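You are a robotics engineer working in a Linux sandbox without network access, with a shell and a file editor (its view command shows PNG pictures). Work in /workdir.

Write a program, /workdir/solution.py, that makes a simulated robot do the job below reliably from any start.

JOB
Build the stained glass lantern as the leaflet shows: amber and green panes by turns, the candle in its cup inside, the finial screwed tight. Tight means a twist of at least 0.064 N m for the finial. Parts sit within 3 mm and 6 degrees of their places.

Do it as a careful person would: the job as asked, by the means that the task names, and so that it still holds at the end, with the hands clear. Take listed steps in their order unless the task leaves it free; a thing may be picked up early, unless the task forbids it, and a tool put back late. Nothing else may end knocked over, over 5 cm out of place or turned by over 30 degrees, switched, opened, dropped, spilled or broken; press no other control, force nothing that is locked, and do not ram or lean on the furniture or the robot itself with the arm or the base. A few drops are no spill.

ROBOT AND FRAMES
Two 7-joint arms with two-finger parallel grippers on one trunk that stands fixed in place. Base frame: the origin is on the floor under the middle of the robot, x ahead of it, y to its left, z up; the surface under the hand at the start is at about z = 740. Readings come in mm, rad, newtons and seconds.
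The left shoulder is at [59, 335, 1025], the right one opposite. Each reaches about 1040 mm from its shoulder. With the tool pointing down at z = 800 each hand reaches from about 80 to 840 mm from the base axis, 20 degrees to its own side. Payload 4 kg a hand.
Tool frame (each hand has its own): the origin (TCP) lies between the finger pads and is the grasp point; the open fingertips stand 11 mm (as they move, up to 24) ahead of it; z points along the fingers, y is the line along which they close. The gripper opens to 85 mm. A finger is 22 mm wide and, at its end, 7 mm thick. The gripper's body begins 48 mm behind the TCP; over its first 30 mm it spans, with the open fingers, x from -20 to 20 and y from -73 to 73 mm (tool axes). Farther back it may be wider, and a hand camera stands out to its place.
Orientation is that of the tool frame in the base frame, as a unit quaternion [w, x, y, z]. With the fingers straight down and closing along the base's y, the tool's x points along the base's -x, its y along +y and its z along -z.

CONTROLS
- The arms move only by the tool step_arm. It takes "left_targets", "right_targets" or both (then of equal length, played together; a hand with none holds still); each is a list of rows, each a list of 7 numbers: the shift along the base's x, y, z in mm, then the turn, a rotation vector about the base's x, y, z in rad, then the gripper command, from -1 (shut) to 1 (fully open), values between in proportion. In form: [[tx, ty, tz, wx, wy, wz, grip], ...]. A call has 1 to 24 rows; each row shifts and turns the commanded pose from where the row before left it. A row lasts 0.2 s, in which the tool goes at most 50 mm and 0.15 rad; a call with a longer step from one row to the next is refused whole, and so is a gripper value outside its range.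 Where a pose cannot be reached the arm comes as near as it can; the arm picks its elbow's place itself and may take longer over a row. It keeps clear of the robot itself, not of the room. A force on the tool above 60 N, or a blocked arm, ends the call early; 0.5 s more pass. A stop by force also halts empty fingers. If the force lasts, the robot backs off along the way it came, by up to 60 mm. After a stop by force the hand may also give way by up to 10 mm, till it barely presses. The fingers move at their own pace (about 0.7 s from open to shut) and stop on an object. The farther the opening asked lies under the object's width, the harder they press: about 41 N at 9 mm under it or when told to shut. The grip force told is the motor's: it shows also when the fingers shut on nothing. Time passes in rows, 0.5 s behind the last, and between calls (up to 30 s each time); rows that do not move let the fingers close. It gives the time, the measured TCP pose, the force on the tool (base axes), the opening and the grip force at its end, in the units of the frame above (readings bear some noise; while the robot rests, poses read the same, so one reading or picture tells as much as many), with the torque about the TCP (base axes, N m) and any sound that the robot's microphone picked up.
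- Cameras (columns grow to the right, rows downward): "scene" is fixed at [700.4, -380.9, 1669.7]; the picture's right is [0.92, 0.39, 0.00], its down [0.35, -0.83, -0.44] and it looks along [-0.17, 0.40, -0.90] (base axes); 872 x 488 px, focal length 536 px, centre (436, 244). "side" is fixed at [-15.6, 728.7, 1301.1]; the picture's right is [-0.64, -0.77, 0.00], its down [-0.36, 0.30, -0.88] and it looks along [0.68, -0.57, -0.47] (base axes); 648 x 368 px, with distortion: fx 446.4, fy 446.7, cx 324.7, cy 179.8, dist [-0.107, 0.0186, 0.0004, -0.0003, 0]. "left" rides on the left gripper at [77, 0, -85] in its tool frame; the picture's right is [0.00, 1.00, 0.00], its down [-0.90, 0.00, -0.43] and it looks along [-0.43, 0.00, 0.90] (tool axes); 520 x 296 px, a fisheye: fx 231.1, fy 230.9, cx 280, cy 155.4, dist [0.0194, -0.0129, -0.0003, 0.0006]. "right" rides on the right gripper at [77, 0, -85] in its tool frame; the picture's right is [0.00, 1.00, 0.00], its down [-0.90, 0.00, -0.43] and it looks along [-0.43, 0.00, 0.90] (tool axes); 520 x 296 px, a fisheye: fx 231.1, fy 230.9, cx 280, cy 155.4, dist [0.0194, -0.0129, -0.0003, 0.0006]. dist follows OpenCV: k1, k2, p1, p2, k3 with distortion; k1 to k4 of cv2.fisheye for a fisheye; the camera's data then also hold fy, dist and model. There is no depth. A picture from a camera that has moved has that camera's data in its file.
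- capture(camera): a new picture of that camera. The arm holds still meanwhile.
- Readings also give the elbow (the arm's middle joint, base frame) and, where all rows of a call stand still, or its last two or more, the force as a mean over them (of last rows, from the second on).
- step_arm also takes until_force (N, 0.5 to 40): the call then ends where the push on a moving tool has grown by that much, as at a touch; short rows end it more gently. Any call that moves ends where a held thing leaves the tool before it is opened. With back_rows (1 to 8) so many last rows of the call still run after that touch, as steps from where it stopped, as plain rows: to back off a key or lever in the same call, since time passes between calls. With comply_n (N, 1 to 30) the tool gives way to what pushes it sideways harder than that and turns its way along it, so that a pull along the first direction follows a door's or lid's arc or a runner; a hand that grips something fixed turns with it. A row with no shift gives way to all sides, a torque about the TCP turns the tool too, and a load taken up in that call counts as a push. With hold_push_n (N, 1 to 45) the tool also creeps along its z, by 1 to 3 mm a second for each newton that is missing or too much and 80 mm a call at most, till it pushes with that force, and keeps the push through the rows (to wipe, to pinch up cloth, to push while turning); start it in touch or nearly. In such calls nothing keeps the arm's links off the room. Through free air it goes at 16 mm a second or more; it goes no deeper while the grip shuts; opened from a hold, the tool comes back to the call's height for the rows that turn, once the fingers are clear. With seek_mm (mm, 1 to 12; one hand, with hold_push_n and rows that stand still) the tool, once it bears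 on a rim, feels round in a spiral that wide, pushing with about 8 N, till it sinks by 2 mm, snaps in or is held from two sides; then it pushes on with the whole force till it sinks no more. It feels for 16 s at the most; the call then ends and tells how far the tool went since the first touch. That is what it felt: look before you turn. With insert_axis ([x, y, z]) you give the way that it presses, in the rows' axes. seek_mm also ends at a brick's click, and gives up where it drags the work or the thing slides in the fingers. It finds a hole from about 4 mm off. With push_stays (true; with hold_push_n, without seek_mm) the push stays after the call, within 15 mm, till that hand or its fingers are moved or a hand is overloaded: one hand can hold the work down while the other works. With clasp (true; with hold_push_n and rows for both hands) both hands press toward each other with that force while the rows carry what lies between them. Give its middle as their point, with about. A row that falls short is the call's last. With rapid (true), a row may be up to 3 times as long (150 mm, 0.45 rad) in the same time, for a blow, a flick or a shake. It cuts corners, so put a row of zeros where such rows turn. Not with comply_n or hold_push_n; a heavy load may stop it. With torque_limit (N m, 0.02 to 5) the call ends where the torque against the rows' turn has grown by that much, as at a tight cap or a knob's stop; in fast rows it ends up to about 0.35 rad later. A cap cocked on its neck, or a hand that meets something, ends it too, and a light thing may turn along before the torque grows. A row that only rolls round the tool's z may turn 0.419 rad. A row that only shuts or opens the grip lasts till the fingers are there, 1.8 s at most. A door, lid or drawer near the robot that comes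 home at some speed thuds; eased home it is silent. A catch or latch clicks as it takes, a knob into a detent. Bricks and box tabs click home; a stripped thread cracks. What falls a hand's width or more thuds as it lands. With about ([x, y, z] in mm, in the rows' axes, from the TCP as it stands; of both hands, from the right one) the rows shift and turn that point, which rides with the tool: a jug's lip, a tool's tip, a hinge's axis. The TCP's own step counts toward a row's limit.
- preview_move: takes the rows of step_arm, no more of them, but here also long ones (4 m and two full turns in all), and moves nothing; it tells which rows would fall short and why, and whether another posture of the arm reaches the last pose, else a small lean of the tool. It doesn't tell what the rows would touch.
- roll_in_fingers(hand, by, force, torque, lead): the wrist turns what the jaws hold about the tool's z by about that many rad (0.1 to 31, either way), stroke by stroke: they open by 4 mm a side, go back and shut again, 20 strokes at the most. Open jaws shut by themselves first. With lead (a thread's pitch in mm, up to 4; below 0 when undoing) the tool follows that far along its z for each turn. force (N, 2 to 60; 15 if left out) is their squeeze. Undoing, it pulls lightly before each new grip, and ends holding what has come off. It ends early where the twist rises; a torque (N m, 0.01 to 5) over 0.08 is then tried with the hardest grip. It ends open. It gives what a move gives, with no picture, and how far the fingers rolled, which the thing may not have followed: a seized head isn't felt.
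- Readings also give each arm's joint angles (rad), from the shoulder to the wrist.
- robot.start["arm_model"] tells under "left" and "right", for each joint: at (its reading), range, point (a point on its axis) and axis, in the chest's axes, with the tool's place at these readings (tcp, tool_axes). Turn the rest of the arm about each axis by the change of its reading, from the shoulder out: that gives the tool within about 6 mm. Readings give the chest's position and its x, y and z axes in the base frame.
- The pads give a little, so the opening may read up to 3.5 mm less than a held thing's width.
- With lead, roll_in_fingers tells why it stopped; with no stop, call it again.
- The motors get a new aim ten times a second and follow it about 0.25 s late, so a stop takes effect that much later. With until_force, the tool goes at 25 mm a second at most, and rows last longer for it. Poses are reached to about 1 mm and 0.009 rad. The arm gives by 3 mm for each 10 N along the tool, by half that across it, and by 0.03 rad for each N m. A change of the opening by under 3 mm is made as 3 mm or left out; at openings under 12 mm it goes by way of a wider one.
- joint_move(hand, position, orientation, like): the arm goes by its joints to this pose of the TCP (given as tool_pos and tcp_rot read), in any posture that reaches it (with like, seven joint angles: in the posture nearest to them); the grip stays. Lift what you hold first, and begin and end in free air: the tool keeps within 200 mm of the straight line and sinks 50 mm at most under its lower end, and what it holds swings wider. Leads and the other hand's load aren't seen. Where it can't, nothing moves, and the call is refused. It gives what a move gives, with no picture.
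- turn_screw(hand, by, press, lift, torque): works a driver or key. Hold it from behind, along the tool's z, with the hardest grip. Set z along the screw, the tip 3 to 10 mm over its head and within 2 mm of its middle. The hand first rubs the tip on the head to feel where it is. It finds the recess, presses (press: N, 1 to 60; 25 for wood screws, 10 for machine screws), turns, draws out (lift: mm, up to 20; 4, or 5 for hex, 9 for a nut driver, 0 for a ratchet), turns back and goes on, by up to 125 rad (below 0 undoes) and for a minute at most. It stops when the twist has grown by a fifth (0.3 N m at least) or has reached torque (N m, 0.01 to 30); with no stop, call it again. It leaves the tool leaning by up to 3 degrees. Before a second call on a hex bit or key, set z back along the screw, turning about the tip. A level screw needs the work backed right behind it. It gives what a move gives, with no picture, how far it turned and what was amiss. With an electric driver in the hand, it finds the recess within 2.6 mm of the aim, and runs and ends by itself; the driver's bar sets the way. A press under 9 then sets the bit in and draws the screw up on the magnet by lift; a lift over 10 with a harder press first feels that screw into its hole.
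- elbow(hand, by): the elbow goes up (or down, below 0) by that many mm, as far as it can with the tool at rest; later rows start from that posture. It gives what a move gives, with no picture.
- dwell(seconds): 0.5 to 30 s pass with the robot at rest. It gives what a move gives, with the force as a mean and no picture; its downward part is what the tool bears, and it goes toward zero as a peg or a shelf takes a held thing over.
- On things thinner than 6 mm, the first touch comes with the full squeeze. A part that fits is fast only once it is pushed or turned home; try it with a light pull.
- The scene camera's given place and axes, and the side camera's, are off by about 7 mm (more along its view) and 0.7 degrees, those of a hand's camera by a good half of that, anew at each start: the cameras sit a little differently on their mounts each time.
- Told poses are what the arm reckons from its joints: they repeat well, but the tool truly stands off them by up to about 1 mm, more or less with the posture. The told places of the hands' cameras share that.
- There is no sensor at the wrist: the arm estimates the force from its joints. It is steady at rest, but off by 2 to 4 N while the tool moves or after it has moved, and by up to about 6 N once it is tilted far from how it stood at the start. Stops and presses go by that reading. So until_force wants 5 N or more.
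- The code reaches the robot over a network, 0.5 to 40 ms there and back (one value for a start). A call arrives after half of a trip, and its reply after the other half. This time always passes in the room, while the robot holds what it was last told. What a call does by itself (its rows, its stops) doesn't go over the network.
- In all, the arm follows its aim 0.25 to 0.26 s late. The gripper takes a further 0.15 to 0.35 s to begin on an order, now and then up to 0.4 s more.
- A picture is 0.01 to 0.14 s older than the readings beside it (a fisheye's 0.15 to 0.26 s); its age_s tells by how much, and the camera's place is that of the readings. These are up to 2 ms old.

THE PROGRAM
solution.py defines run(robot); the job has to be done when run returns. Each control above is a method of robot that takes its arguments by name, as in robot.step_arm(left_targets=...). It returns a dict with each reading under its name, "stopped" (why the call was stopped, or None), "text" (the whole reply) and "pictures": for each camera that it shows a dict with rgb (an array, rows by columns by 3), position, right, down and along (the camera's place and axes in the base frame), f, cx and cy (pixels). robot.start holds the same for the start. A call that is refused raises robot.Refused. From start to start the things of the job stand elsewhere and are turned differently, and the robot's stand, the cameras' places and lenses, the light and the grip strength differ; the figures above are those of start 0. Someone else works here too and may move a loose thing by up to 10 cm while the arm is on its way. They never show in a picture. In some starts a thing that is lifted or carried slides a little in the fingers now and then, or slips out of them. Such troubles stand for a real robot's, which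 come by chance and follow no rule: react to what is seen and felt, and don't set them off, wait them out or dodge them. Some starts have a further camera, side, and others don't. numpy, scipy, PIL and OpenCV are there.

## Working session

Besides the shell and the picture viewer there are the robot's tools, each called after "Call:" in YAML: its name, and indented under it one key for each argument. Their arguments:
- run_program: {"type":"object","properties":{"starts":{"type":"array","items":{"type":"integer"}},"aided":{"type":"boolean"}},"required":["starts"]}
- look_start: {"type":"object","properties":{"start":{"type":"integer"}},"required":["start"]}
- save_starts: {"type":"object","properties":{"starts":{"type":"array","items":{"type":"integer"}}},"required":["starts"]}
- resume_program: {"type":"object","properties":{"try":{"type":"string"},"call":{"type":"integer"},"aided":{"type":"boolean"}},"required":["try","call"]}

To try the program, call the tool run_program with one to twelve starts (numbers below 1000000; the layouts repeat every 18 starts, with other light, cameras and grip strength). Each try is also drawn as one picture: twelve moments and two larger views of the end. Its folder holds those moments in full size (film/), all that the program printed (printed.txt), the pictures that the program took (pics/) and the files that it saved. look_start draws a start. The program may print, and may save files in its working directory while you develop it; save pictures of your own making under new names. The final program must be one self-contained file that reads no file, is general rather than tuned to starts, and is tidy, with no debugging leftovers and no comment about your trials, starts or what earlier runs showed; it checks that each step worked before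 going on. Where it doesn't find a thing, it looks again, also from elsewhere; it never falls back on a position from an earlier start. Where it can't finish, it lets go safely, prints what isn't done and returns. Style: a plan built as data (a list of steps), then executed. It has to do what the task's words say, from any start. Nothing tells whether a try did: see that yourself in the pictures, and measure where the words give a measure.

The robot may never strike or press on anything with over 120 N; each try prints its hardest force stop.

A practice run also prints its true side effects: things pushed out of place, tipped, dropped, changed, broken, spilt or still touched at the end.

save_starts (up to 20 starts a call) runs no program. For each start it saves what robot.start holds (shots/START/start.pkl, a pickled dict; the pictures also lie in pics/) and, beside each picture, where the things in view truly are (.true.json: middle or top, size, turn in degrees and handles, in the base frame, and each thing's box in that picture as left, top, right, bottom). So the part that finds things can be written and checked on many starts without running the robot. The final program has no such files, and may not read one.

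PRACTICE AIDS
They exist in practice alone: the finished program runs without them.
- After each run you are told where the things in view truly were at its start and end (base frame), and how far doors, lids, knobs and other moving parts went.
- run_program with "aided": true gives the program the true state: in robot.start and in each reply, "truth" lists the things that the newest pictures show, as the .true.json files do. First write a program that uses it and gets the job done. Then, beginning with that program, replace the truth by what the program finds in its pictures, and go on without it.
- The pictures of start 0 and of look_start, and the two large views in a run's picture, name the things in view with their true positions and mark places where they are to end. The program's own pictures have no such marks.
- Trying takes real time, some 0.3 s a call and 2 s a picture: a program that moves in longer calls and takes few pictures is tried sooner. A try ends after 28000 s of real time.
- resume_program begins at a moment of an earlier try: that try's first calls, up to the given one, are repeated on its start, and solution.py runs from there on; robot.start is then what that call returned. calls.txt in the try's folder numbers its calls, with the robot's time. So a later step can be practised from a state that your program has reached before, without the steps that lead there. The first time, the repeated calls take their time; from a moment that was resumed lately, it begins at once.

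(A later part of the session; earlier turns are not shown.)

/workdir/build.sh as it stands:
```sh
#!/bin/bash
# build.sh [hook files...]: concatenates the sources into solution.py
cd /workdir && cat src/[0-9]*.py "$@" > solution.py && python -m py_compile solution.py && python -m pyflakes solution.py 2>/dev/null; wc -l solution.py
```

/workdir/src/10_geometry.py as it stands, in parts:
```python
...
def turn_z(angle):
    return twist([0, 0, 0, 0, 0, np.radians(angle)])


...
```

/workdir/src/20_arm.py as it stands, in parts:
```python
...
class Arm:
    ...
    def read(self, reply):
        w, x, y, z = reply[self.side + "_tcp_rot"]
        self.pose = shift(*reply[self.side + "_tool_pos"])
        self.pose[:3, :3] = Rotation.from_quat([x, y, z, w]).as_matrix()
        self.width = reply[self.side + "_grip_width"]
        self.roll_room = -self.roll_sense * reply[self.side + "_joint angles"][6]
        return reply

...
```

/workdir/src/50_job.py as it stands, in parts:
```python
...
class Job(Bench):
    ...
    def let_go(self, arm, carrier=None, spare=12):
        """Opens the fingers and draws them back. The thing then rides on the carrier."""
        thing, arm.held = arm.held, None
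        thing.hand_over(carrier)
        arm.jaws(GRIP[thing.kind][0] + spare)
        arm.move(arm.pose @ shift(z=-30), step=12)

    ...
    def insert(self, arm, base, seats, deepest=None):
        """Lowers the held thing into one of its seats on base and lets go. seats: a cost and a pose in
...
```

```bash
cd /workdir && cat src/30_vision.py src/40_bench.py
```

```text
# --------------------------------------------------------------------------------------- vision

TABLE_Z = 740.0
WORKSPACE = np.array([[250.0, 860.0], [-550.0, 650.0]])     # where things are looked for: x and y
CELL = 4.0                                                  # of the grid that is searched
BLUR = 0.4                                                  # pixels by which a whole outline may look too wide
GLINT = [0.5 * (name in ("brass", "pale")) for name in MATERIALS]     # the odds of an overexposed pixel
CONTRAST = np.array([[0.5, 0.5, 0.5], [1.5, -1.5, 0.0], [1.0, 1.0, -2.0]])    # tints count more than shadows


def colour_odds(features):
    """For each pixel, how likely each material is, by heavy-tailed bell curves."""
    odds = []
    for mean, spread, (a, b, c) in PALETTE.values():
        whiten = inv(np.linalg.cholesky([[1, a, b], [a, 1, c], [b, c, 1]])) / spread
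        distance = cv2.transform(cv2.transform(features, np.c_[whiten, -whiten @ mean]) ** 2, np.ones((1, 3)))
        odds.append(cv2.pow(4 + distance, -3.5) * np.float32(np.linalg.det(whiten)))
    return np.dstack(odds) / sum(odds)[..., None]


def sample(image, pixels):
    pixels = pixels.astype(np.float32)
    return cv2.remap(image, pixels[..., 0], pixels[..., 1], cv2.INTER_LINEAR)


class View:
    """A picture of a hand's fisheye camera."""

    def __init__(self, arm, picture):
        self.arm = arm
        self.told = shift(*picture["position"])
        self.told[:3, :3] = Rotation.from_matrix(np.transpose([picture[k] for k in ("right", "down", "along")])).as_matrix()
        self.focal = np.array([picture["f"], picture["fy"]])
        self.centre = np.array([picture["cx"], picture["cy"]])
        self.bend = np.array([*picture["dist"][::-1], 1.0])
        self.hand = Thing("hand", arm.pose, solids=hand_solids(arm.width))
        self.size = picture["rgb"].shape[1::-1]
        self.grid = np.stack(np.meshgrid(*(np.arange(1.5, length, 4) for length in self.size)), -1)
        self.rgb = picture["rgb"].astype(np.float32)
        self.odds = colour_odds(self.balance())
        self.odds[picture["rgb"].max(2) > 230] = GLINT
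        self.contrast = cv2.transform(self.rgb, CONTRAST)

    @property
    def pose(self):
        return self.told @ self.arm.mount

    def project(self, points):
        local = apply(inv(self.pose), points)
        off_axis = norm(local[..., :2], axis=-1, keepdims=True) + 1e-9
        angle = np.arctan2(off_axis, local[..., 2:])
        bent = angle * np.polyval(self.bend, np.minimum(angle, 1.3) ** 2)
        return self.centre + self.focal * local[..., :2] / off_axis * bent

    def rays(self, pixels):
        flat = (pixels - self.centre) / self.focal
        angle = bent = norm(flat, axis=-1, keepdims=True) + 1e-9
        for _ in range(4):
            angle = bent / np.polyval(self.bend, angle ** 2)
        return np.concatenate([flat / bent * np.sin(angle), np.cos(angle)], -1) @ self.pose[:3, :3].T

    def inside(self, pixels, margin=3):
        return (((pixels > margin) & (pixels < np.subtract(self.size, 1 + margin))).all(-1)
                & (norm((pixels - self.centre) / self.focal, axis=-1) < 1.08))

    def scene(self, things):
        """The hand and the things; what the hand holds is put where it was for this picture."""
        return [self.hand, *(Thing(thing.kind, thing.seat, self.hand) if thing.carrier is self.arm else thing for thing in things)]

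    def free_of(self, things):
        """Which points of the picture's coarse grid show neither the hand nor one of the things."""
        distances = cast(place(self.pose), self.rays(self.grid).reshape(-1, 3), self.scene(things))[2]
        return self.inside(self.grid, 0) & ~ndimage.binary_dilation(np.isfinite(distances).reshape(self.grid.shape[:2]))

    def balance(self):
        """Balances the picture on the table's grey. Returns each pixel's colour as in the PALETTE."""
        rays, origin = self.rays(self.grid), place(self.pose)
        ground = origin[:2] + rays[..., :2] * (origin[2] - TABLE_Z) / np.maximum(-rays[..., 2:], 1e-3)
        table = self.free_of([]) & ((ground > WORKSPACE[:, 0] + 40) & (ground < WORKSPACE[:, 1] - 80)).all(-1)
        small = cv2.resize(self.rgb, table.shape[::-1], interpolation=cv2.INTER_AREA) + 1
        bright, tint = small.mean(2), small / small.mean(2, keepdims=True)
        table &= bright > 0.55 * np.percentile(bright[table], 80)
        self.arm.whites.append(np.median(tint[table], axis=0))
        off_white = np.abs(tint - np.median(self.arm.whites, axis=0)).max(2)
        table &= off_white < max(0.025, np.percentile(off_white[table], 10))
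        level = np.median(bright[table])
        self.rgb /= np.median(tint[table], axis=0) * level
        light = ((ndimage.gaussian_filter(table * bright / level, 6) + 0.02)
                 / (ndimage.gaussian_filter(table.astype(np.float32), 6) + 0.02))
        red, green, blue = cv2.split(cv2.GaussianBlur(self.rgb, (0, 0), 0.7) / cv2.resize(light, self.size)[..., None] + 0.05)
        return np.log(np.dstack([(red + green + blue) / 3.15, red / green, blue / green])).astype(np.float32)


class Outline:
    """Points on those edges of a thing that a view should show, given the other things."""

    def __init__(self, thing, view, things):
        self.thing, self.view = thing, view
        pose = thing.pose
        eye = apply(inv(pose), place(view.pose))
        points, tangents, owners = [], [], []
        for solid in thing.solids:
            ahead = (solid.middle - eye) / norm(solid.middle - eye)
            across = np.cross(ahead, np.eye(3)[np.abs(ahead).argmin()])
            rays = solid.points - eye
            flat = rays @ np.transpose([across, np.cross(ahead, across)]) / np.maximum(rays @ ahead, 1)[:, None]
            corners = solid.points[cv2.convexHull(flat.astype(np.float32), returnPoints=False)[:, 0]]
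            corners = np.vstack([corners, corners[:1]])
            lengths = norm(np.diff(view.project(apply(pose, corners)), axis=0), axis=1) + 1e-6
            marks = np.r_[0, lengths.cumsum()]
            steps = np.arange(0, marks[-1], max(2.0, np.sqrt(marks[-1]) / 6))
            side = np.searchsorted(marks, steps, "right") - 1
            tangents.append(np.diff(corners, axis=0)[side] / lengths[side, None])
            points.append(corners[side] + tangents[-1] * (steps - marks[side])[:, None])
            owners += [solid] * len(steps)
        self.points, self.tangents = np.vstack(points), np.vstack(tangents)
        pixels, normals = self.pixels()
        rays = view.rays(np.vstack([pixels - 0.5 * normals, pixels + 2.0 * normals]))
        scene = dict.fromkeys([thing, *view.scene(other for other in things if other is not thing)])
        solids, materials, distances = (a.reshape(2, -1) for a in cast(place(view.pose), rays, scene))
        keep = (view.inside(pixels) & (solids[0] == np.array(owners)) & (materials[0] != materials[1])
                & (distances[1] > distances[0] - 8) & ~np.isin(solids[1], view.hand.solids))
        if thing is view.hand:
            keep &= np.isin(solids[0], thing.solids[:2])
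        self.points, self.tangents, self.materials = self.points[keep], self.tangents[keep], materials[:, keep]

    def pixels(self):
        """Where the points lie in the picture, and the edge's outward normals there."""
        pixels, further = self.view.project(apply(self.thing.pose, [self.points, self.points + 0.1 * self.tangents]))
        along = (further - pixels) / (norm(further - pixels, axis=1, keepdims=True) + 1e-9)
        return pixels, along[:, ::-1] * [1, -1]

    def measure(self, reach):
        """Looks across the edge, about reach pixels far. Returns for each point how far out the edge
        is seen, how clear it is (0 to 1), how well it confirms the pose, and how the point's pixel
        moves out as the point shifts."""
        pixels, normals = self.pixels()
        steps = np.arange(-np.ceil(1.6 * reach) - 3, np.ceil(1.6 * reach) + 3.1, 0.5)
        lines = pixels[:, None] + steps[:, None] * normals[:, None]
        colour, odds = sample(self.view.contrast, lines), sample(self.view.odds, lines)
        own = odds[..., self.thing.materials].sum(2)
        alien = odds[..., [TABLE, OTHER]].sum(2) + 1 - own
        stands_out = ((own[:, (steps < -0.7) & (steps > -3.2)].max(1) > 0.3)
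                      & ((alien[:, steps > 2].mean(1) > 0.5) | (self.materials[1] != TABLE)))
        narrow, wide = colour[:, 6:-2] - colour[:, 2:-6], colour[:, 8:] - colour[:, :-8]
        slope = np.maximum((narrow * wide).sum(2) / (norm(wide, axis=2) + 1e-3), 0)
        rows = np.arange(len(pixels))
        inner = odds[rows, :, self.materials[0]] - odds[rows, :, self.materials[1]]
        shaded = (self.materials[1] == TABLE) & (self.materials[0] != OTHER)
        inner[shaded] = 0.5 * (inner - odds[..., TABLE] - 2 * odds[..., OTHER])[shaded]
        fitting = np.clip(0.25 + inner[:, :-8] - inner[:, 8:], 0.03, 1)
        steps = steps[4:-4]
        peaks = (slope[:, 1:-1] >= slope[:, :-2]) & (slope[:, 1:-1] > slope[:, 2:])
        score = (np.sqrt(slope) * fitting * np.exp(-0.5 * (steps / reach) ** 2))[:, 1:-1] * peaks
        best = score.argmax(1) + 1
        before, top, after = (slope[rows, best + k] for k in (-1, 0, 1))
        offset = steps[best] + 0.25 * np.clip((after - before) / (2 * top - before - after + 1e-6), -2, 2)
        clearness = np.clip(top / 0.12 - 0.15, 0, 1) * (score.max(1) > 0) * np.minimum(4 * fitting[rows, best], 1)
        moved = self.view.project(apply(self.thing.pose, self.points) + 0.1 * np.eye(3)[:, None])
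        confirms = ((clearness > 0.12) & stands_out) / (1 + (offset / 1.8) ** 4)
        return offset, clearness, confirms, ((moved - pixels) * normals).sum(2).T / 0.1


def outlines(thing, views, things):
    found = (Outline(thing, view, things) for view in views if view.inside(view.project(apply(thing.pose, thing.corners))).any())
    return [outline for outline in found if len(outline.points) > 3]


def quality(thing, views, things):
    """The share of the thing's outline that the views confirm; low where little of it is in view."""
    confirms = [outline.measure(1.5)[2] for outline in outlines(thing, views, things)]
    return sum(part.sum() for part in confirms) / max(sum(map(len, confirms)), 40)


def pull(points, gradient, pivot):
    """How the points' pixels move out as a body shifts along and turns about the pivot's axes."""
    return np.hstack([gradient @ pivot[:3, :3], np.cross(points - place(pivot), gradient) @ pivot[:3, :3]])


def adjust(free, views, things, reaches=(5, 3, 1.5), mount_play=None):
    """Moves things till their outlines lie on the edges in the views, and with mount_play the cameras
    on their mounts too. free gives for each thing a pivot and its play: how far it is likely to
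    shift along and to turn about the pivot's axes."""
    bodies = list(free) + (list(dict.fromkeys(view.arm for view in views)) if mount_play else [])
    plays = [free[body][1] if body in free else mount_play for body in bodies]
    spread = np.concatenate([[*play[:3], *np.radians(play[3:])] for play in plays]) + 1e-5
    slot = {body: slice(6 * k, 6 * k + 6) for k, body in enumerate(bodies)}
    total = np.zeros(len(spread))
    for reach in reaches:
        edges = [outline for thing in free for outline in
                 outlines(thing, [view for view in views if thing.kind != "hand" or thing is view.hand], things)]
        for _ in range(3):
            matrix, vector = np.diag(spread ** -2.0), -total / spread ** 2
            for outline in edges:
                thing, view = outline.thing, outline.view
                offset, clearness, _, gradient = outline.measure(reach)
                points = apply(thing.pose, outline.points)
                rows = np.zeros((len(points), len(spread)))
                rows[:, slot[thing]] = pull(points, gradient, free[thing][0])
                if mount_play:
                    rows[:, slot[view.arm]] = -pull(points, gradient, view.pose)
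                weight = clearness / (1 + (2 * offset / reach) ** 2) * min(1.0, 150 / len(points))
                weighted = rows.T * weight
                weighted -= np.outer(weighted.sum(1), weight) / (weight.sum() + BLUR ** -2)
                matrix += weighted @ rows
                vector += weighted @ offset
            step = np.linalg.solve(matrix, vector)
            total += step
            for body in bodies:
                if body in free:
                    pivot = free[body][0]
                    body.pose = pivot @ twist(step[slot[body]]) @ inv(pivot) @ body.pose
                else:
                    body.mount = body.mount @ twist(step[slot[body]])


def on_table(thing):
    """The pivot and the play of a thing that stands or lies on something level."""
    return shift(*thing.middle), (10, 10, 0, 0, 0, 12)


def in_slot(thing):
    """The pivot and the play of a pane that stands in a rack."""
    return thing.pose, (0.7, 2, 0, 0.3, 1.5, 1)


def in_seat(thing):
    """The pivot and the play of a part that has been fitted, but may not be fully down."""
    return thing.pose, (1, 1, 5, 0.5, 0.5, 1)


def in_hand(thing):
    """The pivot and the play of a held thing, which slides downwards if at all."""
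    tool = thing.carrier.pose
    pivot = shift(*apply(tool, [0, 0, 12])) @ turn_z(bearing(tool[:3, 1]) - 90)
    return pivot, (0.6, 0.5, 6, 0.5, 1.2 if thing.kind in PANES else 0.6, 2 if thing.kind == "roof" else 0.5)


def refine(thing, starts, play, views, things, least):
    """Adjusts the thing from each of the poses in starts and keeps the one that the views confirm best.
    Returns whether its quality reaches least; if not, the thing is left as it was."""
    best, seat = least, thing.seat
    for pose in starts:
        thing.pose = pose
        adjust({thing: play(thing)}, views, things, reaches=(5, 3, 2, 1.5))
        score = quality(thing, views, things)
        if score > best:
            best, seat = score + 0.02, thing.seat
    thing.seat = seat
    return best > least


def candidates(thing, poses, views, things, area):
    """The most likely places in the area for the thing in one of the poses, going by its colours."""
    riders = [other for other in things if other.rides_on(thing)]
    known = [other for other in things if other is not thing and other not in riders]
    materials = list({material for part in (thing, *riders) for material in part.materials} - {OTHER})
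    xs, ys = (np.arange(low - 100, high + 100, CELL) for low, high in area)
    shares = [(view, view.odds[..., materials].sum(2), view.free_of(known).astype(np.float32)) for view in views]
    layers, found = {}, []
    for rest in poses:
        z = TABLE_Z + round(apply(rest, thing.solids[0].middle)[2])
        if z not in layers:
            points = np.stack(np.meshgrid(xs, ys, [z]), -1)[:, :, 0]
            total, weight = 0, 0.05
            for view, share, free in shares:
                pixels = view.project(points)
                trust = sample(free, (pixels - 1.5) / 4)
                total, weight = total + trust * sample(share, pixels), weight + trust
            layers[z] = total / weight
        footprint = np.zeros((53, 53), np.uint8)
        hull = cv2.convexHull(np.int32(16 * (26 + apply(rest, thing.corners)[:, :2] / CELL)))
        cv2.fillConvexPoly(footprint, hull, 1, shift=4)
        distance = ndimage.distance_transform_edt(1 - footprint)
        ring = (distance > 1) & (distance < 4.5)
        score = cv2.filter2D(layers[z], -1, footprint / footprint.sum() - ring / ring.sum())[25:-25, 25:-25]
        for row, column in np.argwhere((score == ndimage.maximum_filter(score, 9)) & (score > 0.15)):
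            found.append((score[row, column], shift(xs[column + 25], ys[row + 25], TABLE_Z) @ rest))
    chosen = []
    for _, pose in sorted(found, key=lambda entry: -entry[0]):
        if all(norm(place(pose) - place(other)) > 25 or norm(rotation_vector(inv(other) @ pose)) > 0.7 for other in chosen):
            chosen.append(pose)
            if len(chosen) == 6:
                break
    return chosen


# ---------------------------------------------------------------------------------------- bench

CLEARANCE = 25.0        # between the highest thing and whatever travels over it
PARKED = {"left": pointing_down(330, 480, TABLE_Z + 270, 90), "right": pointing_down(330, -370, TABLE_Z + 270, -90)}
SURVEY = [      # from where the whole table is seen: hand, x, y, height and yaw
    ("right", 560, -100, 300, -60), ("right", 560, -330, 300, -150), ("right", 420, -330, 220, -250), ("right", 520, -200, 200, -90),
    ("left", 560, 120, 300, 20), ("left", 580, 450, 300, 140), ("left", 420, 400, 220, 260), ("left", 520, 250, 200, 90),
]
FOUND = {"candle": 0.68}        # the least quality of a thing that was searched for; else 0.55
STILL_THERE = {"cup": 0.35}     # the least quality of a thing where it was expected; else 0.48


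def gap(points, things):
    """How far each point is from the things, taken as reaching down to the table."""
    least = np.full(len(points), np.inf)
    for solid in (apply(thing.pose, solid.points) for thing in things for solid in thing.solids):
        corners = cv2.convexHull(solid[:, :2].astype(np.float32))[:, 0]
        sides = np.roll(corners, -1, axis=0) - corners
        offsets = points[:, None, :2] - corners
        along = np.clip((offsets * sides).sum(2) / (sides ** 2).sum(1), 0, 1)
        level = norm(offsets - along[..., None] * sides, axis=2).min(1)
        inside = (sides[:, 0] * offsets[..., 1] > sides[:, 1] * offsets[..., 0]).all(1)
        least = np.minimum(least, np.maximum(np.where(inside, -level, level), points[:, 2] - solid[:, 2].max()))
    return least


def hand_points(width):
    """Points on the outside of the hand, in the tool frame."""
    tip, half = fingertip(width), width / 2
    fingers = [box((-11, 0, 11), span(y), (z,)) for y, z in
               ((half, tip), (half + 7, tip), (half + 13, tip - 12), (half + 20, tip - 38))]
    body = box(span(20), np.linspace(-half - 31, half + 31, 7), (-48,))
    camera = box((-60, 60, 80, 100), (-22, 0, 22), (-65, -105))
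    wrist = rings(8, *((48, z) for z in range(-100, -311, -35)))
    return np.vstack([*fingers, body, camera, wrist])


def glass_colour(pane, views):
    spots = apply(pane.pose, box((0,), span(17), (70, 80, 90)))[None]
    votes = sum(sample(view.odds, view.project(spots))[0].sum(0) for view in views)
    return max(PANES, key=lambda colour: votes[MATERIALS.index(colour)])


class Bench:
    """Knows where the things are, looks for them, and takes the hands over them."""

    def __init__(self, robot):
        self.robot = robot
        self.left, self.right = self.arms = Arm(robot, "left"), Arm(robot, "right")
        self.things = []
        self.setbacks = 0       # in the present step

    def the(self, kind):
        return next(thing for thing in self.things if thing.kind == kind)

    def resting(self, *skipped):
        return [thing for thing in self.things if thing not in skipped and not any(map(thing.rides_on, self.arms))]

    def by_distance(self, point):
        return sorted(self.arms, key=lambda arm: arm.distance(point))

    def over(self, arm, pose):
        """The pose, raised till the hand and its load clear everything."""
        top = max([TABLE_Z + 115] + [apply(thing.pose, thing.corners)[:, 2].max() for thing in self.resting()])
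        hang = apply(arm.held.seat, arm.held.corners)[:, 2].max() if arm.held else 0
        return arm.within_reach(at_height(pose, max(top + max(hang, 24) + CLEARANCE, pose[2, 3])))

    def rise(self, arm):
        goal = self.over(arm, arm.pose)
        if goal[2, 3] > arm.pose[2, 3] + 3:
            arm.move(goal)

    def park(self, arm):
        if norm(place(arm.pose) - place(PARKED[arm.side])) > 40:
            self.rise(arm)
            arm.move(self.over(arm, PARKED[arm.side]))
            arm.call("elbow", by=100)

    def make_way(self, arm):
        self.park(self.left if arm is self.right else self.right)

    def travel(self, arm, pose):
        self.make_way(arm)
        self.rise(arm)
        arm.move(self.over(arm, pose))

    def look(self, arm):
        arm.rest()
        return View(arm, self.robot.capture(camera=arm.side)["pictures"][arm.side])

    def look_from(self, side, x, y, height, yaw):
        arm = getattr(self, side)
        self.travel(arm, pointing_down(x, y, TABLE_Z + height, yaw))
        return self.look(arm)

    def views_around(self, point, height):
        """Pictures of a place from two sides and from above, by the nearest hand."""
        arm = self.by_distance(point)[0]
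        outward = bearing(point - arm.shoulder)
        x, y, _ = point + apply(turn_z(outward), [np.clip(arm.distance(point) - 40, 380, 600) - arm.distance(point), 0, 0])
        for yaw in (90, -90, 180):
            yield self.look_from(arm.side, x, y, height, outward + yaw + 20 * (self.setbacks % 3 - 1))

    def survey(self):
        """Finds all things, and how the cameras sit on their mounts."""
        self.things = []
        views = [self.look_from(side, x - 15 * self.setbacks, y, height, yaw + 25 * (-1) ** self.setbacks * (self.setbacks > 0))
                 for side, x, y, height, yaw in SURVEY]
        adjust({view.hand: (UPRIGHT, (0,) * 6) for view in views}, views, [], (10, 6, 3, 1.5), (4, 4, 8, 0.3, 0.3, 0.3))
        for kinds in (("frame", "roof", "rack", "rack"), ("cup", "finial", "candle")):
            for kind in kinds:
                thing = Thing(kind, UPRIGHT)
                panes = [Thing("amber", slot, thing) for slot in SLOTS if kind == "rack"]
                if not self.search(thing, views, WORKSPACE, self.things + panes):
                    raise Setback(f"no {kind} is seen")
                self.things += [thing, *(Thing(glass_colour(pane, views), pane.seat, thing) for pane in panes)]
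            loose = {thing: on_table(thing) for thing in self.things if thing.carrier is None}
            adjust(loose, views, self.things, (4, 2, 1.5), (2, 2, 3, 0.4, 0.4, 0.4))
        if sum(thing.kind == "green" for thing in self.things) != 3:
            raise Setback("three panes of each colour are not seen")

    def search(self, thing, views, area, things):
        """Looks for the thing in the area, at its height if it rides on another. Returns whether it is there."""
        height = thing.pose[2, 3] - TABLE_Z if thing.carrier else 0
        starts = candidates(thing, [shift(z=height) @ pose for pose in rests(thing.kind)], views, things, area)
        if not refine(thing, starts, on_table, views, things, FOUND.get(thing.kind, 0.55)):
            return False
        panes = [pane for pane in things if pane.carrier is thing and pane.kind in PANES]
        if panes:
            scores = []
            for _ in range(360 // SYMMETRY[thing.kind]):
                thing.pose = thing.pose @ turn_z(SYMMETRY[thing.kind])
                scores.append((sum(quality(pane, views, things) for pane in panes), len(scores), thing.pose))
            thing.pose = max(scores)[2]
        return True

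    def find(self, thing, views):
        """Searches for a thing that is not where it was: in the views, then around there, then everywhere."""
        centre, seat = thing.middle, thing.seat
        near = np.clip(centre[:2, None] + [-140, 140], WORKSPACE[:, :1], WORKSPACE[:, 1:])
        others = [other for other in self.things
                  if not (isinstance(thing.carrier, Thing) and (other is thing.carrier or other.rides_on(thing.carrier)))]
        chances = itertools.chain([(views, near)], (([view], near) for view in self.views_around(centre, 260)),
                                  (([self.look_from(*stop)], WORKSPACE) for stop in SURVEY))
        seen = []
        for more, area in chances:
            seen += more
            if seen and self.search(thing, seen, area, others):
                if thing.carrier:
                    thing.carrier.pose, thing.seat = thing.pose @ inv(seat), seat
                return
        raise Setback(f"the {thing.name} is not found")

    def refit(self, thing, view):
        """Corrects the pose of a resting thing. Returns whether it is about where it was expected."""
        least = STILL_THERE.get(thing.kind, 0.48)
        if thing.kind in PANES and thing.carrier:
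            slot = thing.carrier.pose @ min(SLOTS, key=lambda slot: norm(place(slot) - place(thing.seat)))
            return refine(thing, [thing.pose, slot @ turn_y(-2), slot @ turn_y(2)], in_slot, [view], self.things, least)
        return refine(thing, [thing.pose], on_table, [view], self.things, least)

    def locate(self, thing, view):
        """Corrects the pose of a resting thing. If it is elsewhere, finds it and raises a Setback."""
        rack = thing.carrier if thing.kind in PANES else None
        if rack:
            self.locate(rack, view)
        if not self.refit(thing, view):
            self.find(rack or thing, [view])
            raise Setback(f"the {thing.name} was not where it had been")
```

```bash
cd /workdir && cat src/50_job.py dev/hook.py
```

```text
# ------------------------------------------------------------------------------------------ job

GRIP = {        # the width that the fingers hold, and the height of the TCP over the upright thing's foot
    "cup": (44.0, 30.0), "candle": (37.5, 45.5), "amber": (56.0, 102.0), "green": (56.0, 102.0),
    "roof": (32.0, 68.0), "finial": (24.5, 29.0), "frame": (14.5, 114.0),
}
APPROACH = 45.0         # from this far above a grip the hand feels its way
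POST_HEIGHT = 115.0
SCREWED_HOME = 64.0     # the height of the finial's foot on the roof
TIGHT = 0.15            # N m


def opening(thing):
    return GRIP[thing.kind][0] + (16 if thing.kind in PANES else 21)


def grips(thing, leans=(0,)):
    """The ways to take a thing from above: a cost and the tool's pose in the thing's frame."""
    height = GRIP[thing.kind][1]
    if thing.kind == "frame":
        return [(0, turn_z(30 + face) @ pointing_down(53.8, side, height, yaw))
                for face in range(0, 360, 60) for side in span(30) for yaw in span(90)]
    if thing.upright:
        poses = [pointing_down(0, 0, height, yaw) for yaw in range(0, 360, 180 if thing.kind in PANES else 15)]
    else:
        poses = [turn_y(90) @ pointing_down(-0.43 * thing.corners[:, 2].max(), 0, 15, yaw) for yaw in (0, 180)]
    return [(abs(lean) / 2, pose @ shift(z=12) @ turn_y(lean) @ shift(z=-12)) for pose in poses for lean in leans]


def slant_grip(thing):
    """The grip from 45 degrees that clears the table both while the thing lies and when it stands."""
    over_axis = 10 - LYING[thing.kind][2, 3]
    return turn_y(90) @ pointing_down(-9.5, 0, over_axis, 180) @ turn_y(45) @ shift(z=-fingertip(GRIP[thing.kind][0]))


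def stood_up(pose):
    """Where a thing that lies in this pose comes to stand when it is tipped onto its foot."""
    return shift(*apply(pose, [0, 0, 23])[:2], TABLE_Z) @ turn_z(bearing(-pose[:3, 2]))


def pane_seat(face):
    return turn_z(30 + 60 * face) @ shift(56, 0, 14)


class Job(Bench):
    """The steps of the plan. Each may be begun again after a Setback, in whatever state that left."""

    def __init__(self, robot):
        super().__init__(robot)
        self.origin = self.goal = None      # carrier and seat from which the held thing came, and for which it is bound

    def holder(self):
        return next((arm for arm in self.arms if arm.held), None)

    def room(self, thing, tools):
        """The least gap between the open hand in these poses and the other things."""
        return gap(np.vstack([apply(tool, hand_points(opening(thing))) for tool in tools]), self.resting(thing)).min()

    def choose_grip(self, thing, arms, ways):
        """The arm and the grip that are in reach and leave the hand the most room."""
        options = []
        for (rank, arm), (cost, grip) in itertools.product(enumerate(arms), ways):
            tool = thing.pose @ grip
            halfway = shift(*(place(self.over(arm, tool)) - place(tool)) * [0.4, 0.4, 0.5]) @ tool
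            room = self.room(thing, [tool, halfway])
            if room > 1:
                options.append((cost + 6 * rank - min(room, 20) + 3 * tool[0, 0] + arm.strain(tool), len(options), arm, grip))
        for _, _, arm, grip in sorted(options):
            tool = thing.pose @ grip
            self.make_way(arm)
            if arm.can_pass([self.over(arm, tool), shift(z=APPROACH) @ tool, tool]):
                return arm, grip
        raise Setback(f"no hand can get at the {thing.name}")

    def grasp(self, thing, arms, ways):
        arm, grip = self.choose_grip(thing, arms, ways)
        width = GRIP[thing.kind][0]
        self.travel(arm, thing.pose @ grip)
        arm.jaws(opening(thing))
        self.locate(thing, self.look(arm))
        if (thing.pose @ grip)[2, 3] + APPROACH < arm.pose[2, 3] - 20:
            arm.move(shift(z=APPROACH) @ thing.pose @ grip, step=20)
            self.locate(thing, self.look(arm))
        tool = thing.pose @ grip
        arm.settle(shift(z=APPROACH) @ tool)
        if arm.feel(place(tool) - place(arm.pose), force=8) and arm.pose[2, 3] > tool[2, 3] + 4:
            raise Setback(f"the fingers met something at the {thing.name}")
        arm.jaws(width - 12)
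        if abs(arm.width - width) > 3.5:
            arm.jaws(opening(thing))
            raise Setback(f"the fingers missed the {thing.name}")
        off_centre = (inv(arm.pose) @ thing.pose @ grip)[1, 3]
        thing.pose = shift(*-off_centre * arm.pose[:3, 1]) @ thing.pose
        self.refit(thing, self.look(arm))
        self.origin, self.goal = (thing.carrier, thing.seat), None
        thing.hand_over(arm)
        arm.held = thing
        return arm

    def take(self, thing, arms, leans=(0,)):
        arm = self.grasp(thing, arms, grips(thing, leans))
        arm.move(shift(z=32) @ arm.pose, step=10)
        self.rise(arm)
        return arm

    def has_lost(self, arm):
        return arm.width < GRIP[arm.held.kind][0] - 6

    def look_at_load(self, arm):
        """Takes a picture and corrects the held thing's pose, for it may have slid."""
        view, thing = self.look(arm), arm.held
        if self.has_lost(arm):
            raise Setback(f"the {thing.name} slipped out")
        refine(thing, [shift(z=-slide) @ thing.pose for slide in (0, 7, 14, 21)], in_hand, [view], self.things, 0.3)
        return view

    def let_go(self, arm, carrier=None, spare=12):
        """Opens the fingers and draws them back. The thing then rides on the carrier."""
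        thing, arm.held = arm.held, None
        thing.hand_over(carrier)
        arm.jaws(GRIP[thing.kind][0] + spare)
        arm.move(arm.pose @ shift(z=-30), step=12)

    def lower(self, arm, height):
        """Lowers the hand until it touches, which should be at this height. Returns how far above it stopped."""
        arm.feel([0, 0, height + 3 - arm.pose[2, 3]]) or arm.feel([0, 0, -9], step=1, force=5)
        return arm.pose[2, 3] - height

    def set_down(self, arm, pose):
        """Brings the held thing to a pose on the table."""
        thing = arm.held
        self.goal = None, pose
        self.look_at_load(arm)
        tool = pose @ inv(thing.seat)
        arm.move(shift(z=min(30, arm.pose[2, 3] - tool[2, 3])) @ tool, step=20)
        if abs(self.lower(arm, tool[2, 3])) > 15:
            raise Setback(f"something is under the {thing.name}")
        arm.feel([0, 0, 1])
        self.let_go(arm, spare=20)
        thing.pose = pose

    def spots(self, thing, arms):
        """Free places on the table that the arms reach well, the roomiest first."""
        grid = box(range(370, 600, 20), range(-380, 480, 20), (TABLE_Z,))
        reached = np.all([(arm.distance(grid) > 380) & (arm.distance(grid) < 650) for arm in arms], axis=0)
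        room = gap(grid, self.resting(thing)) - norm(thing.corners[:, :2], axis=1).max()
        order = np.argsort(norm(grid - thing.middle, axis=1) / 50 - np.minimum(room, 90))
        return [grid[k] for k in order if reached[k] and room[k] > 25]

    def carry_to(self, arm, poses):
        """Puts the held thing down in the first of these poses that the hand reaches with room to spare."""
        thing = arm.held
        for pose in poses:
            tool = pose @ inv(thing.seat)
            if self.room(thing, [tool]) > 8 and arm.can_pass([self.over(arm, tool), tool]):
                self.travel(arm, tool)
                return self.set_down(arm, pose)
        raise Setback(f"there is no free place for the {thing.name}")

    def put_aside(self, arm, arms):
        """Puts a held pane back into its rack, and anything else on the table where the arms reach it."""
        thing, (rack, seat) = arm.held, self.origin
        if rack:
            slot = min(SLOTS, key=lambda slot: norm(place(slot) - place(seat)))
            return self.insert(arm, rack, [(0, slot), (0, slot @ turn_z(180))])
        rest = UPRIGHT if thing.upright else LYING[thing.kind]
        self.carry_to(arm, (shift(*spot) @ turn_z(yaw) @ rest for spot in self.spots(thing, arms)[:12] for yaw in range(0, 360, 45)))

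    def insert(self, arm, base, seats, deepest=None):
        """Lowers the held thing into one of its seats on base and lets go. seats: a cost and a pose in
        the base's frame. With deepest, the TCP stops at that height and the thing slides home by itself."""
        thing = arm.held

        def tool(seat):
            pose = base.pose @ seat @ inv(thing.seat)
            return at_height(pose, max(pose[2, 3], deepest or 0))

        self.make_way(arm)
        for _, seat in sorted(seats, key=lambda entry: entry[0] + arm.strain(tool(entry[1]))):
            hover = self.over(arm, tool(seat))
            if arm.can_pass([hover, at_height(tool(seat), hover[2, 3] - 10), tool(seat)]):
                break
        else:
            raise Setback(f"the {arm.side} hand does not reach the {thing.name}'s seat")
        self.goal = base, seat
        if thing.kind == "roof":
            towards_shoulder = np.sign(hover[:3, 1] @ (arm.shoulder - place(hover)))
            self.travel(arm, hover @ shift(y=190 * towards_shoulder))
            self.locate(base, self.look_at_load(arm))
        self.travel(arm, tool(seat))
        for miss in ((0, 0), (0, 0), (1.3, 0), (-1.3, 0), (0, 1.3), (0, -1.3)):
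            view = self.look_at_load(arm)
            if thing.kind != "roof":
                self.locate(base, view)
            aim = tool(seat) @ shift(*miss)
            arm.settle(at_height(aim, self.over(arm, aim)[2, 3] - 10))
            if aim[2, 3] == deepest:
                arm.feel([0, 0, deepest - arm.pose[2, 3]])
                short = arm.pose[2, 3] - deepest
            else:
                short = self.lower(arm, aim[2, 3])
            if short < 3.5:
                arm.feel([0, 0, 1])
                return seat
            arm.move(at_height(arm.pose, self.over(arm, aim)[2, 3] - 10), step=10)
        raise Setback(f"the {thing.name} does not go into its seat")

    def leave(self, arm, base, seat):
        """Lets go of the held thing in its seat and checks that it sits there."""
        thing = arm.held
        self.let_go(arm, base, spare=8 if thing.kind in PANES else 12)
        thing.seat = seat
        self.rise(arm)
        self.confirm(thing, self.look(arm))

    def stands_proud(self, thing, view):
        """How far a fitted thing is seen above its seat; None if it is not seen there."""
        base, seat = thing.carrier, thing.seat
        self.refit(base, view)
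        starts = [shift(z=height) @ thing.pose for height in (0, 8, 16)]
        seen = refine(thing, starts, in_seat, [view], self.things, STILL_THERE.get(thing.kind, 0.48))
        offset, thing.seat = place(thing.seat) - place(seat), seat
        return offset[2] if seen and norm(offset[:2]) < 4.5 else None

    def confirm(self, thing, view):
        """Checks that a thing sits in its seat, from other sides too if need be; else finds where it is."""
        for view in itertools.chain([view], self.views_around(thing.middle, 180)):
            proud = self.stands_proud(thing, view)
            if proud is not None and proud < 4:
                return
            if proud is not None:
                self.press_home(thing, view.arm, proud)
        self.mislay(thing, view)
        raise Setback(f"the {thing.name} did not stay in its seat")

    def press_home(self, thing, arm, proud):
        top = apply(thing.pose, [0, 0, thing.solids[0].points[:, 2].max()])
        tool = pointing_down(*top + [0, 0, fingertip(0)], bearing(arm.pose[:3, 1]) - 90)
        if thing.kind in PANES:
            self.travel(arm, tool)
            arm.jaws(0)
            arm.feel([0, 0, tool[2, 3] - arm.pose[2, 3]], force=8)
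            self.rise(arm)
            arm.jaws(opening(thing))

    def mislay(self, thing, view):
        """Finds a thing that has fallen on the table."""
        x, y, _ = thing.middle
        thing.carrier, thing.seat = None, shift(x, y, TABLE_Z)
        self.find(thing, [view])

    def recover(self):
        """Gets the hands clear after a Setback, and finds what may have slipped out of them."""
        for arm in self.arms:
            arm.rest()
            thing = arm.held
            if thing and thing.kind == "frame":
                self.let_go(arm, spare=21)
            elif thing and self.has_lost(arm):
                x, y, _ = thing.middle
                self.let_go(arm)
                self.rise(arm)
                view = self.look(arm)
                for thing.carrier, thing.seat in filter(None, (self.goal, self.origin)):
                    fitted = thing.carrier and thing.carrier.kind != "rack"
                    if norm(thing.middle[:2] - [x, y]) < 40 and (
                            self.stands_proud(thing, view) is not None if fitted else self.refit(thing, view)):
                        break
                else:
                    thing.carrier, thing.seat = None, shift(x, y, TABLE_Z)
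                    self.mislay(thing, view)
            self.rise(arm)

    def fetch_frame(self, arms=None, radius=605):
        """Slides the frame round the other things till it is within this radius of the arms' shoulders."""
        arms, frame = arms or self.arms, self.the("frame")
        if max(arm.distance(frame.middle) for arm in arms) < radius + 10:
            return
        start = frame.middle[:2]
        ahead = self.free_path(frame, arms, radius)[-1] - start
        ways = [(-4 * np.cos(np.radians(bearing(place(frame.pose @ grip)[:2] - start) - bearing(ahead))), grip) for _, grip in grips(frame)]
        arm = self.grasp(frame, self.by_distance(frame.middle), ways)
        for point in self.free_path(frame, arms, radius):
            if arm.feel([*(point - frame.middle[:2]), 0], step=5, force=15):
                raise Setback("the frame is stuck")
        self.let_go(arm, spare=21)
        frame.pose = shift(*frame.middle[:2], TABLE_Z) @ turn_z(bearing(frame.pose[:3, 0]))
        self.rise(arm)
        self.locate(frame, self.look(arm))
        if max(arm.distance(frame.middle) for arm in arms) > radius + 10:
            raise Setback("the frame did not come along")

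    def free_path(self, frame, arms, radius):
        """The points of the frame's shortest way into the radius that keeps off the other things."""
        xs, ys = np.arange(390, 800, 5.0), np.arange(-250, 300, 5.0)
        grid = box(xs, ys, (TABLE_Z,))
        arrived = np.max([arm.distance(grid) for arm in arms], axis=0) < radius
        room = gap(grid, [thing for thing in self.resting(frame) if not thing.rides_on(frame)]) - 83
        start = norm(grid - frame.middle, axis=1).argmin()
        open_nodes, parents = [(0.0, start, start)], {}
        while open_nodes:
            cost, node, parent = heapq.heappop(open_nodes)
            if node in parents:
                continue
            parents[node] = parent
            if arrived[node] and room[node] > 12:
                path = [node]
                while path[-1] != start:
                    path.append(parents[path[-1]])
                return grid[path[::4][::-1], :2]
            for dx, dy in itertools.product((-1, 0, 1), repeat=2):
                i, j = node // len(ys) + dx, node % len(ys) + dy
                if 0 <= i < len(xs) and 0 <= j < len(ys) and room[i * len(ys) + j] > min(room[start] - 1, 3):
                    squeeze = max(20 - room[i * len(ys) + j], 0) / 4
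                    heapq.heappush(open_nodes, (cost + np.hypot(dx, dy) * (1 + squeeze), i * len(ys) + j, node))
        raise Setback("there is no free way for the frame")

    def can_tip(self, thing, pose):
        """Whether the left hand has the room and the reach to stand up a thing that lies in this pose."""
        arm = self.left
        lying, standing = pose @ slant_grip(thing), stood_up(pose) @ slant_grip(thing)
        across = abs(wrap(bearing(pose[:3, 2]) - bearing(place(pose) - arm.shoulder), 180)) > 60
        above = shift(z=APPROACH + 10)
        return (across and pose[0, 3] < 620 and self.room(thing, [lying, standing]) > 12
                and arm.can_pass([self.over(arm, lying), above @ lying, lying, above @ lying, above @ standing, standing,
                                  standing @ shift(z=-50)]))

    def stand_up(self, thing):
        """Stands a lying thing on its foot. It is first laid where and how the left hand can tip it."""
        arm = self.holder()
        if arm and arm.pose[2, 2] > -0.8:
            return self.set_down(arm, stood_up(self.origin[1]))
        if thing.upright:
            return
        if not arm:
            self.make_way(self.left)
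        if arm or not self.can_tip(thing, thing.pose):
            carrier = arm or self.by_distance(thing.middle)[0]
            poses = (shift(*spot) @ turn_z(bearing(spot - self.left.shoulder) + side) @ LYING[thing.kind]
                     for side in (90, -90) for spot in self.spots(thing, [carrier, self.left])[:60])
            good = list(itertools.islice((pose for pose in poses if all(
                self.can_tip(thing, shift(x) @ pose) for x in span(12))), 3))
            self.carry_to(arm or self.take(thing, [carrier], leans=(0, -15, 15)), good)
        arm = self.grasp(thing, [self.left], [(0, slant_grip(thing))])
        pose = stood_up(thing.pose)
        arm.move(shift(z=APPROACH + 10) @ arm.pose, step=10)
        arm.move(shift(z=APPROACH + 10) @ pose @ inv(thing.seat))
        self.set_down(arm, pose)
        self.locate(thing, self.look(arm))

    def pick(self, thing, reach, leans=(0,)):
        """Takes an upright thing with a hand that has the frame within reach, too."""
        frame = self.the("frame")
        if thing.kind not in PANES:
            self.stand_up(thing)
        if self.holder():
            return self.holder()
        nearest, other = self.by_distance(thing.middle)
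        arms = [arm for arm in (nearest, other) if arm.distance(frame.middle) < reach + 10
                and (arm is nearest or arm.distance(thing.middle) < 690)]
        if not arms:
            self.fetch_frame([nearest], reach)
        return self.take(thing, arms or [nearest], leans)

    def fit_round(self, kind, height):
        """Lowers the cup or the candle into the frame, with the fingers between the posts."""
        thing, frame = self.the(kind), self.the("frame")
        if thing.carrier is not frame:
            arm = self.pick(thing, reach=675)
            own = bearing((DOWN @ thing.seat)[:3, 0])
            seats = [(0, shift(z=height) @ turn_z(yaw + own)) for yaw in range(0, 360, 60)]
            self.leave(arm, frame, self.insert(arm, frame, seats))

    def fit_pane(self, colour, face):
        """Slides a pane down the grooves of a face, as far as the fingers get before the posts."""
        frame = self.the("frame")
        panes = [thing for thing in self.things if thing.kind == colour]
        if any(pane.carrier is frame and norm(place(pane.seat) - place(pane_seat(face))) < 10 for pane in panes):
            return
        loose = [pane for pane in panes if pane.carrier is not frame]
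        pane = min(loose, key=lambda pane: (pane.carrier not in self.arms, min(arm.distance(pane.middle) for arm in self.arms)))
        if not pane.upright:
            raise Setback(f"a {pane.name} lies flat")
        arm = self.pick(pane, reach=615, leans=(0, -12, 12))
        seats = [pane_seat(face) @ turn_z(flip) for flip in (0, 180)]
        camera_outside = [(seat @ inv(pane.seat))[:2, 0] @ seat[:2, 3] > 0 for seat in seats]
        lowest = abs((pane.seat[0, 2] * 11)) + fingertip(arm.width)
        seat = self.insert(arm, frame, [(10 * outside, seat) for outside, seat in zip(camera_outside, seats)],
                           deepest=TABLE_Z + POST_HEIGHT + lowest + 1.5)
        self.leave(arm, frame, seat)

    def fit_roof(self):
        roof, frame = self.the("roof"), self.the("frame")
        if roof.carrier is not frame:
            arm = self.pick(roof, reach=650, leans=(0, -12, 12))
            self.leave(arm, frame, self.insert(arm, frame, [(0, shift(z=107) @ turn_z(yaw)) for yaw in range(0, 360, 60)]))

    def screw_finial(self):
        """Sets the finial on the stud and turns it till it is down and no longer gives to the twist."""
        finial, roof = self.the("finial"), self.the("roof")
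        if finial.carrier is not roof:
            arm = self.pick(finial, reach=650)
            seat = self.insert(arm, roof, [(0, shift(z=SCREWED_HOME + 6) @ turn_z(yaw)) for yaw in range(0, 360, 30)])
            self.let_go(arm, roof)
            finial.seat = seat
        arm, grip = self.choose_grip(finial, self.by_distance(finial.middle), grips(finial))
        self.travel(arm, finial.pose @ grip)
        arm.jaws(opening(finial))
        self.locate(roof, self.look(arm))
        arm.settle(shift(z=30) @ finial.pose @ grip)
        if arm.feel([0, 0, -30], force=8):
            raise Setback("the fingers met something at the finial")
        turned, tight = 0.0, False
        while not tight and turned < 70:
            reply = arm.call("roll_in_fingers", by=20, force=15, torque=TIGHT, lead=1.0)
            turned += reply["fingers rolled"]
            tight = "torque" in (reply["stopped"] or "") and reply["fingers rolled"] < 0.2
            if reply["fingers rolled"] < 0.2 and not tight:
                break
        arm.jaws(opening(finial))
        arm.move(shift(z=50) @ arm.pose, step=12)
        finial.seat = at_height(finial.seat, SCREWED_HOME)
        self.confirm(finial, self.look(arm))
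        if not tight:
            raise Setback("the finial does not get tight")

    def clear_hands(self):
        for arm in self.arms:
            self.park(arm)


PLAN = [
    ("find the parts", Job.survey, ()),
    ("set the cup into the frame", Job.fit_round, ("cup", 34.0)),
    ("set the candle into the cup", Job.fit_round, ("candle", 37.0)),
    ("bring the frame within reach of both hands", Job.fetch_frame, ()),
    *((f"slide the {colour} pane into face {face + 1}", Job.fit_pane, (colour, face))
      for colour, faces in (("amber", (0, 2, 4)), ("green", (1, 3, 5))) for face in faces),
    ("put the roof on", Job.fit_roof, ()),
    ("screw the finial tight", Job.screw_finial, ()),
    ("take the hands away", Job.clear_hands, ()),
]
TRIES = 8


def attempt(job, action, *arguments):
    """Runs an action; returns whether it went through."""
    try:
        action(job, *arguments)
        return True
    except (Setback, job.robot.Refused) as setback:
        print("Setback:", setback)
        return False


def put_down(job):
    arm = job.holder()
    if arm:
        job.put_aside(arm, [arm])


def carry_out(job, action, arguments):
    """Tries a step again after each setback; after every third, from a fresh grip."""
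    for job.setbacks in range(TRIES):
        if attempt(job, action, *arguments):
            return True
        attempt(job, Job.recover)
        if job.setbacks % 3 == 2:
            attempt(job, put_down) or attempt(job, Job.recover)
    return False


def run(robot):
    job = Job(robot)
    for number, (_, action, arguments) in enumerate(PLAN):
        if not carry_out(job, action, arguments):
            attempt(job, put_down)
            attempt(job, Job.clear_hands)
            print("Not done:", "; ".join(title for title, _, _ in PLAN[number:]))
            return
    print("The lantern is built.")


# ---- dev logging (not part of the final program)
import pickle, sys, time, traceback
LOG, TEXT = [], []
def note(*a):
    TEXT.append(' '.join(str(x) for x in a))
def callers():
    f = sys._getframe(2); names = []
    while f:
        n = f.f_code.co_name
        if n not in ('attempt', 'carry_out', 'run', '_run', '<genexpr>', '<listcomp>', 'call', 'play', '<module>', 'main', 'wrapped'): names.append(n)
        if n == 'attempt': break
        f = f.f_back
    return '<'.join(names[:4])
class Spy:
    def __init__(s, robot): s.robot, s.start, s.Refused, s.t, s.truth, s.n = robot, robot.start, robot.Refused, 0, None, 0
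    def __getattr__(s, name):
        def call(**kw):
            r = getattr(s.robot, name)(**kw); s.n += 1
            if isinstance(r, dict):
                s.t = r.get('time_s', s.t)
                if name == 'capture': s.truth, s.pic = r.get('truth'), r['pictures'][kw['camera']]
                extra = [l for l in r['text'].split('\n') if not l.startswith(('left_', 'right_', 'left joints', 'right joints', 'time_s', 'chest', 'stops so', 'hardest', 'stopped in row', 'taken', 'every row'))]
                if extra and name not in ('elbow', 'capture'): note('   >>', name, s.t, callers(), str(extra)[:230])
            return r
        return call
NAMES = {'frame': 'lantern frame', 'cup': 'candle cup', 'candle': 'lantern candle', 'roof': 'lantern roof', 'finial': 'finial', 'rack': 'pane rack', 'amber': 'amber pane', 'green': 'green pane'}
def true_error(thing):
    c = [t for t in SPY.truth or [] if t['name'] == NAMES[thing.kind]]
    if not c: return ''
    mid = apply(thing.pose, [0, 0, c[0]['size'][2] / 2]); t = min(c, key=lambda t: norm(t['centre'] - mid))
    return 'err %s tilt %s/%.1f' % ((mid - t['centre']).round(1).tolist(), t['tilt'], np.degrees(np.arccos(np.clip(thing.pose[2, 2], -1, 1))))
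_look, _refine, _attempt, _run, _quality, _lower = Bench.look, refine, attempt, run, quality, Job.lower
def look(self, arm):
    view = _look(self, arm)
    LOG.append(dict(tag=callers(), t=SPY.t, side=arm.side, tool=arm.pose, w=arm.width, pic=SPY.pic, truth=SPY.truth, mount=arm.mount,
                    held=arm.held and self.things.index(arm.held), belief=[(t.kind, t.pose) for t in self.things]))
    note(f'[{len(LOG) - 1}] t={SPY.t:.0f} call={SPY.n} {arm.side} {LOG[-1]["tag"]} w={arm.width}', place(arm.pose).round(1).tolist())
    return view
Bench.look = look
def lower(self, arm, height):
    r = _lower(self, arm, height); note('   lower short %.1f' % r); return r
Job.lower = lower
SCORES = []
def quality(*a):
    q = _quality(*a); SCORES.append(round(float(q), 2)); return q
def refine(thing, starts, play, views, things, least):
    SCORES.clear(); before = thing.pose
    ok = _refine(thing, starts, play, views, things, least)
    note('   fit', thing.kind, play.__name__, 'OK' if ok else 'FAIL', SCORES, 'moved', (place(thing.pose) - place(before)).round(1).tolist(), true_error(thing))
    return ok
def attempt(job, action, *arguments):
    note('==', action.__name__, *arguments, 't', SPY.t)
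    try: action(job, *arguments); return True
    except (Setback, job.robot.Refused) as e:
        print(f'[{len(LOG) - 1}]', action.__name__, *arguments, '|', e); note('SETBACK', e); return False
def run(robot):
    global SPY
    SPY = Spy(robot)
    try: _run(SPY)
    except Exception: print(traceback.format_exc()[-700:])
    finally:
        pickle.dump(LOG, open('log.pkl', 'wb')); open('notes.txt', 'w').write('\n'.join(TEXT) + '\n')
```

```bash
cd /workdir && grep -n "preview" -r dev/*.py | head; ls runs | tail -30; ls runs/017_start23; grep -n "preview" runs/017_start23/calls.txt | head -3; grep -n -i "preview\|every row" runs/017_start23/printed.txt | head -5; grep -n "class Spy" -A25 dev/base_job.py | head -50
```

```text
dev/explore3.py:32:    print(robot.preview_move(left_targets=[[100, 0, 0, 0, 0, 0, 1], [500, 0, 0, 0, 0, 0, 1]]))
dev/explore3.py:33:    print(robot.preview_move(left_targets=[[100, 0, 0, 0, 0, 0, 1], [0, 0, 0, 0, 0, 2, 1]]))
dev/explore3.py:34:    print(robot.preview_move(left_targets=[[100, 0, 0, 0, 0, 0, 1]]))
002_start0
003_start0
004_start0
005_start0
006_start0
007_start0
008_start0
009_start0
010_start0
011_start0
012_start0
013_start0
014_start0
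015_start0
016_start1
016_start2
016_start3
016_start4
017_start23
017_start24
017_start25
017_start26
017_start27
017_start28
017_start29
017_start30
017_start31
017_start32
017_start33
017_start34
calls.txt
film
film.png
log.pkl
mounts.pkl
pics
printed.txt
solution.py
31:31 53.6 s preview_move
48:48 71.3 s preview_move
64:64 93.0 s preview_move
351:class Spy:
352-    def __init__(s, robot): s.robot, s.start, s.Refused, s.t = robot, robot.start, robot.Refused, 0
353-    def __getattr__(s, name):
354-        def call(**kw):
355-            r = getattr(s.robot, name)(**kw)
356-            s.t = r.get('time_s', s.t)
357-            extra = [l for l in r['text'].split('\n') if not l.startswith(('left_', 'right_', 'left joints', 'right joints', 'time_s', 'chest', 'stops so', 'hardest', 'stopped in row', 'taken', 'every row'))]
358-            if extra and name != 'elbow': print('   >>', name, s.t, extra)
359-            return r
360-        return call
361-
362-def run(robot):
363-    import pickle, traceback, time
364-    spy = Spy(robot); t0 = time.time()
365-    job = Job(spy)
366-    for name, action, arguments in PLAN:
367-        print('==', name, spy.t, round(time.time() - t0), end=' ')
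368-        try:
369-            action(job, *arguments)
370-        except Exception:
371-            print('FAIL', traceback.format_exc()[-300:])
372-            for arm in job.arms:
373-                T = job.look(arm, 'fail'); print(place(arm.pose), arm.width, [(t['name'], t['centre'], t['tilt']) for t in T if t['tilt'] > 4 or arm.held and arm.held.kind in t['name']])
374-                if arm.held and arm.width < 10: arm.held = None
375-                if arm.held: job.let_go(arm, 85)
376-                job.rise(arm); job.look(arm, 'fail')
```

```bash
cd /workdir && grep -n "every row\|preview" runs/017_start23/solution.py; grep -h "every row" runs/00*/printed.txt runs/01[0-4]*/printed.txt | head -3 | cut -c1-400
```

```text
160:        return "every row is in reach" in self.robot.preview_move(**{self.side + "_targets": rows})
609:            extra = [l for l in r['text'].split('\n') if not l.startswith(('left_', 'right_', 'left joints', 'right joints', 'time_s', 'chest', 'stops so', 'hardest', 'stopped in row', 'taken', 'every row'))]
{'stopped': None, 'text': 'every row is in reach', 'every row is in reach': '', 'pictures': {}}
```

```bash
cd /workdir && python - <<'E'
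import re
p='src/20_arm.py'; s=open(p).read()
s=s.replace('''self.robot.preview_move(**{self.side + "_targets": rows})''','''self.robot.preview_move(**{self.side + "_targets": rows})["text"]''')
open(p,'w').write(s)
p='src/50_job.py'; s=open(p).read()
s=s.replace('''            return self.insert(arm, rack, [(0, slot), (0, slot @ turn_z(180))])
''','''            self.insert(arm, rack, [(0, slot), (0, slot @ turn_z(180))])
            return self.let_go(arm, rack)
''')
s=s.replace('''"""Lowers the held thing into one of its seats on base and lets go. seats: a cost and a pose in
        the base's frame. With deepest, the TCP stops at that height and the thing slides home by itself."""''','''"""Lowers the held thing into one of its seats on base, and returns that seat. seats: a cost and a pose
        in the base's frame. With deepest, the TCP stops at that height, and the thing is to slide home by itself."""''')
open(p,'w').write(s)
E
./build.sh dev/hook.py
```

```text
1377 solution.py
```

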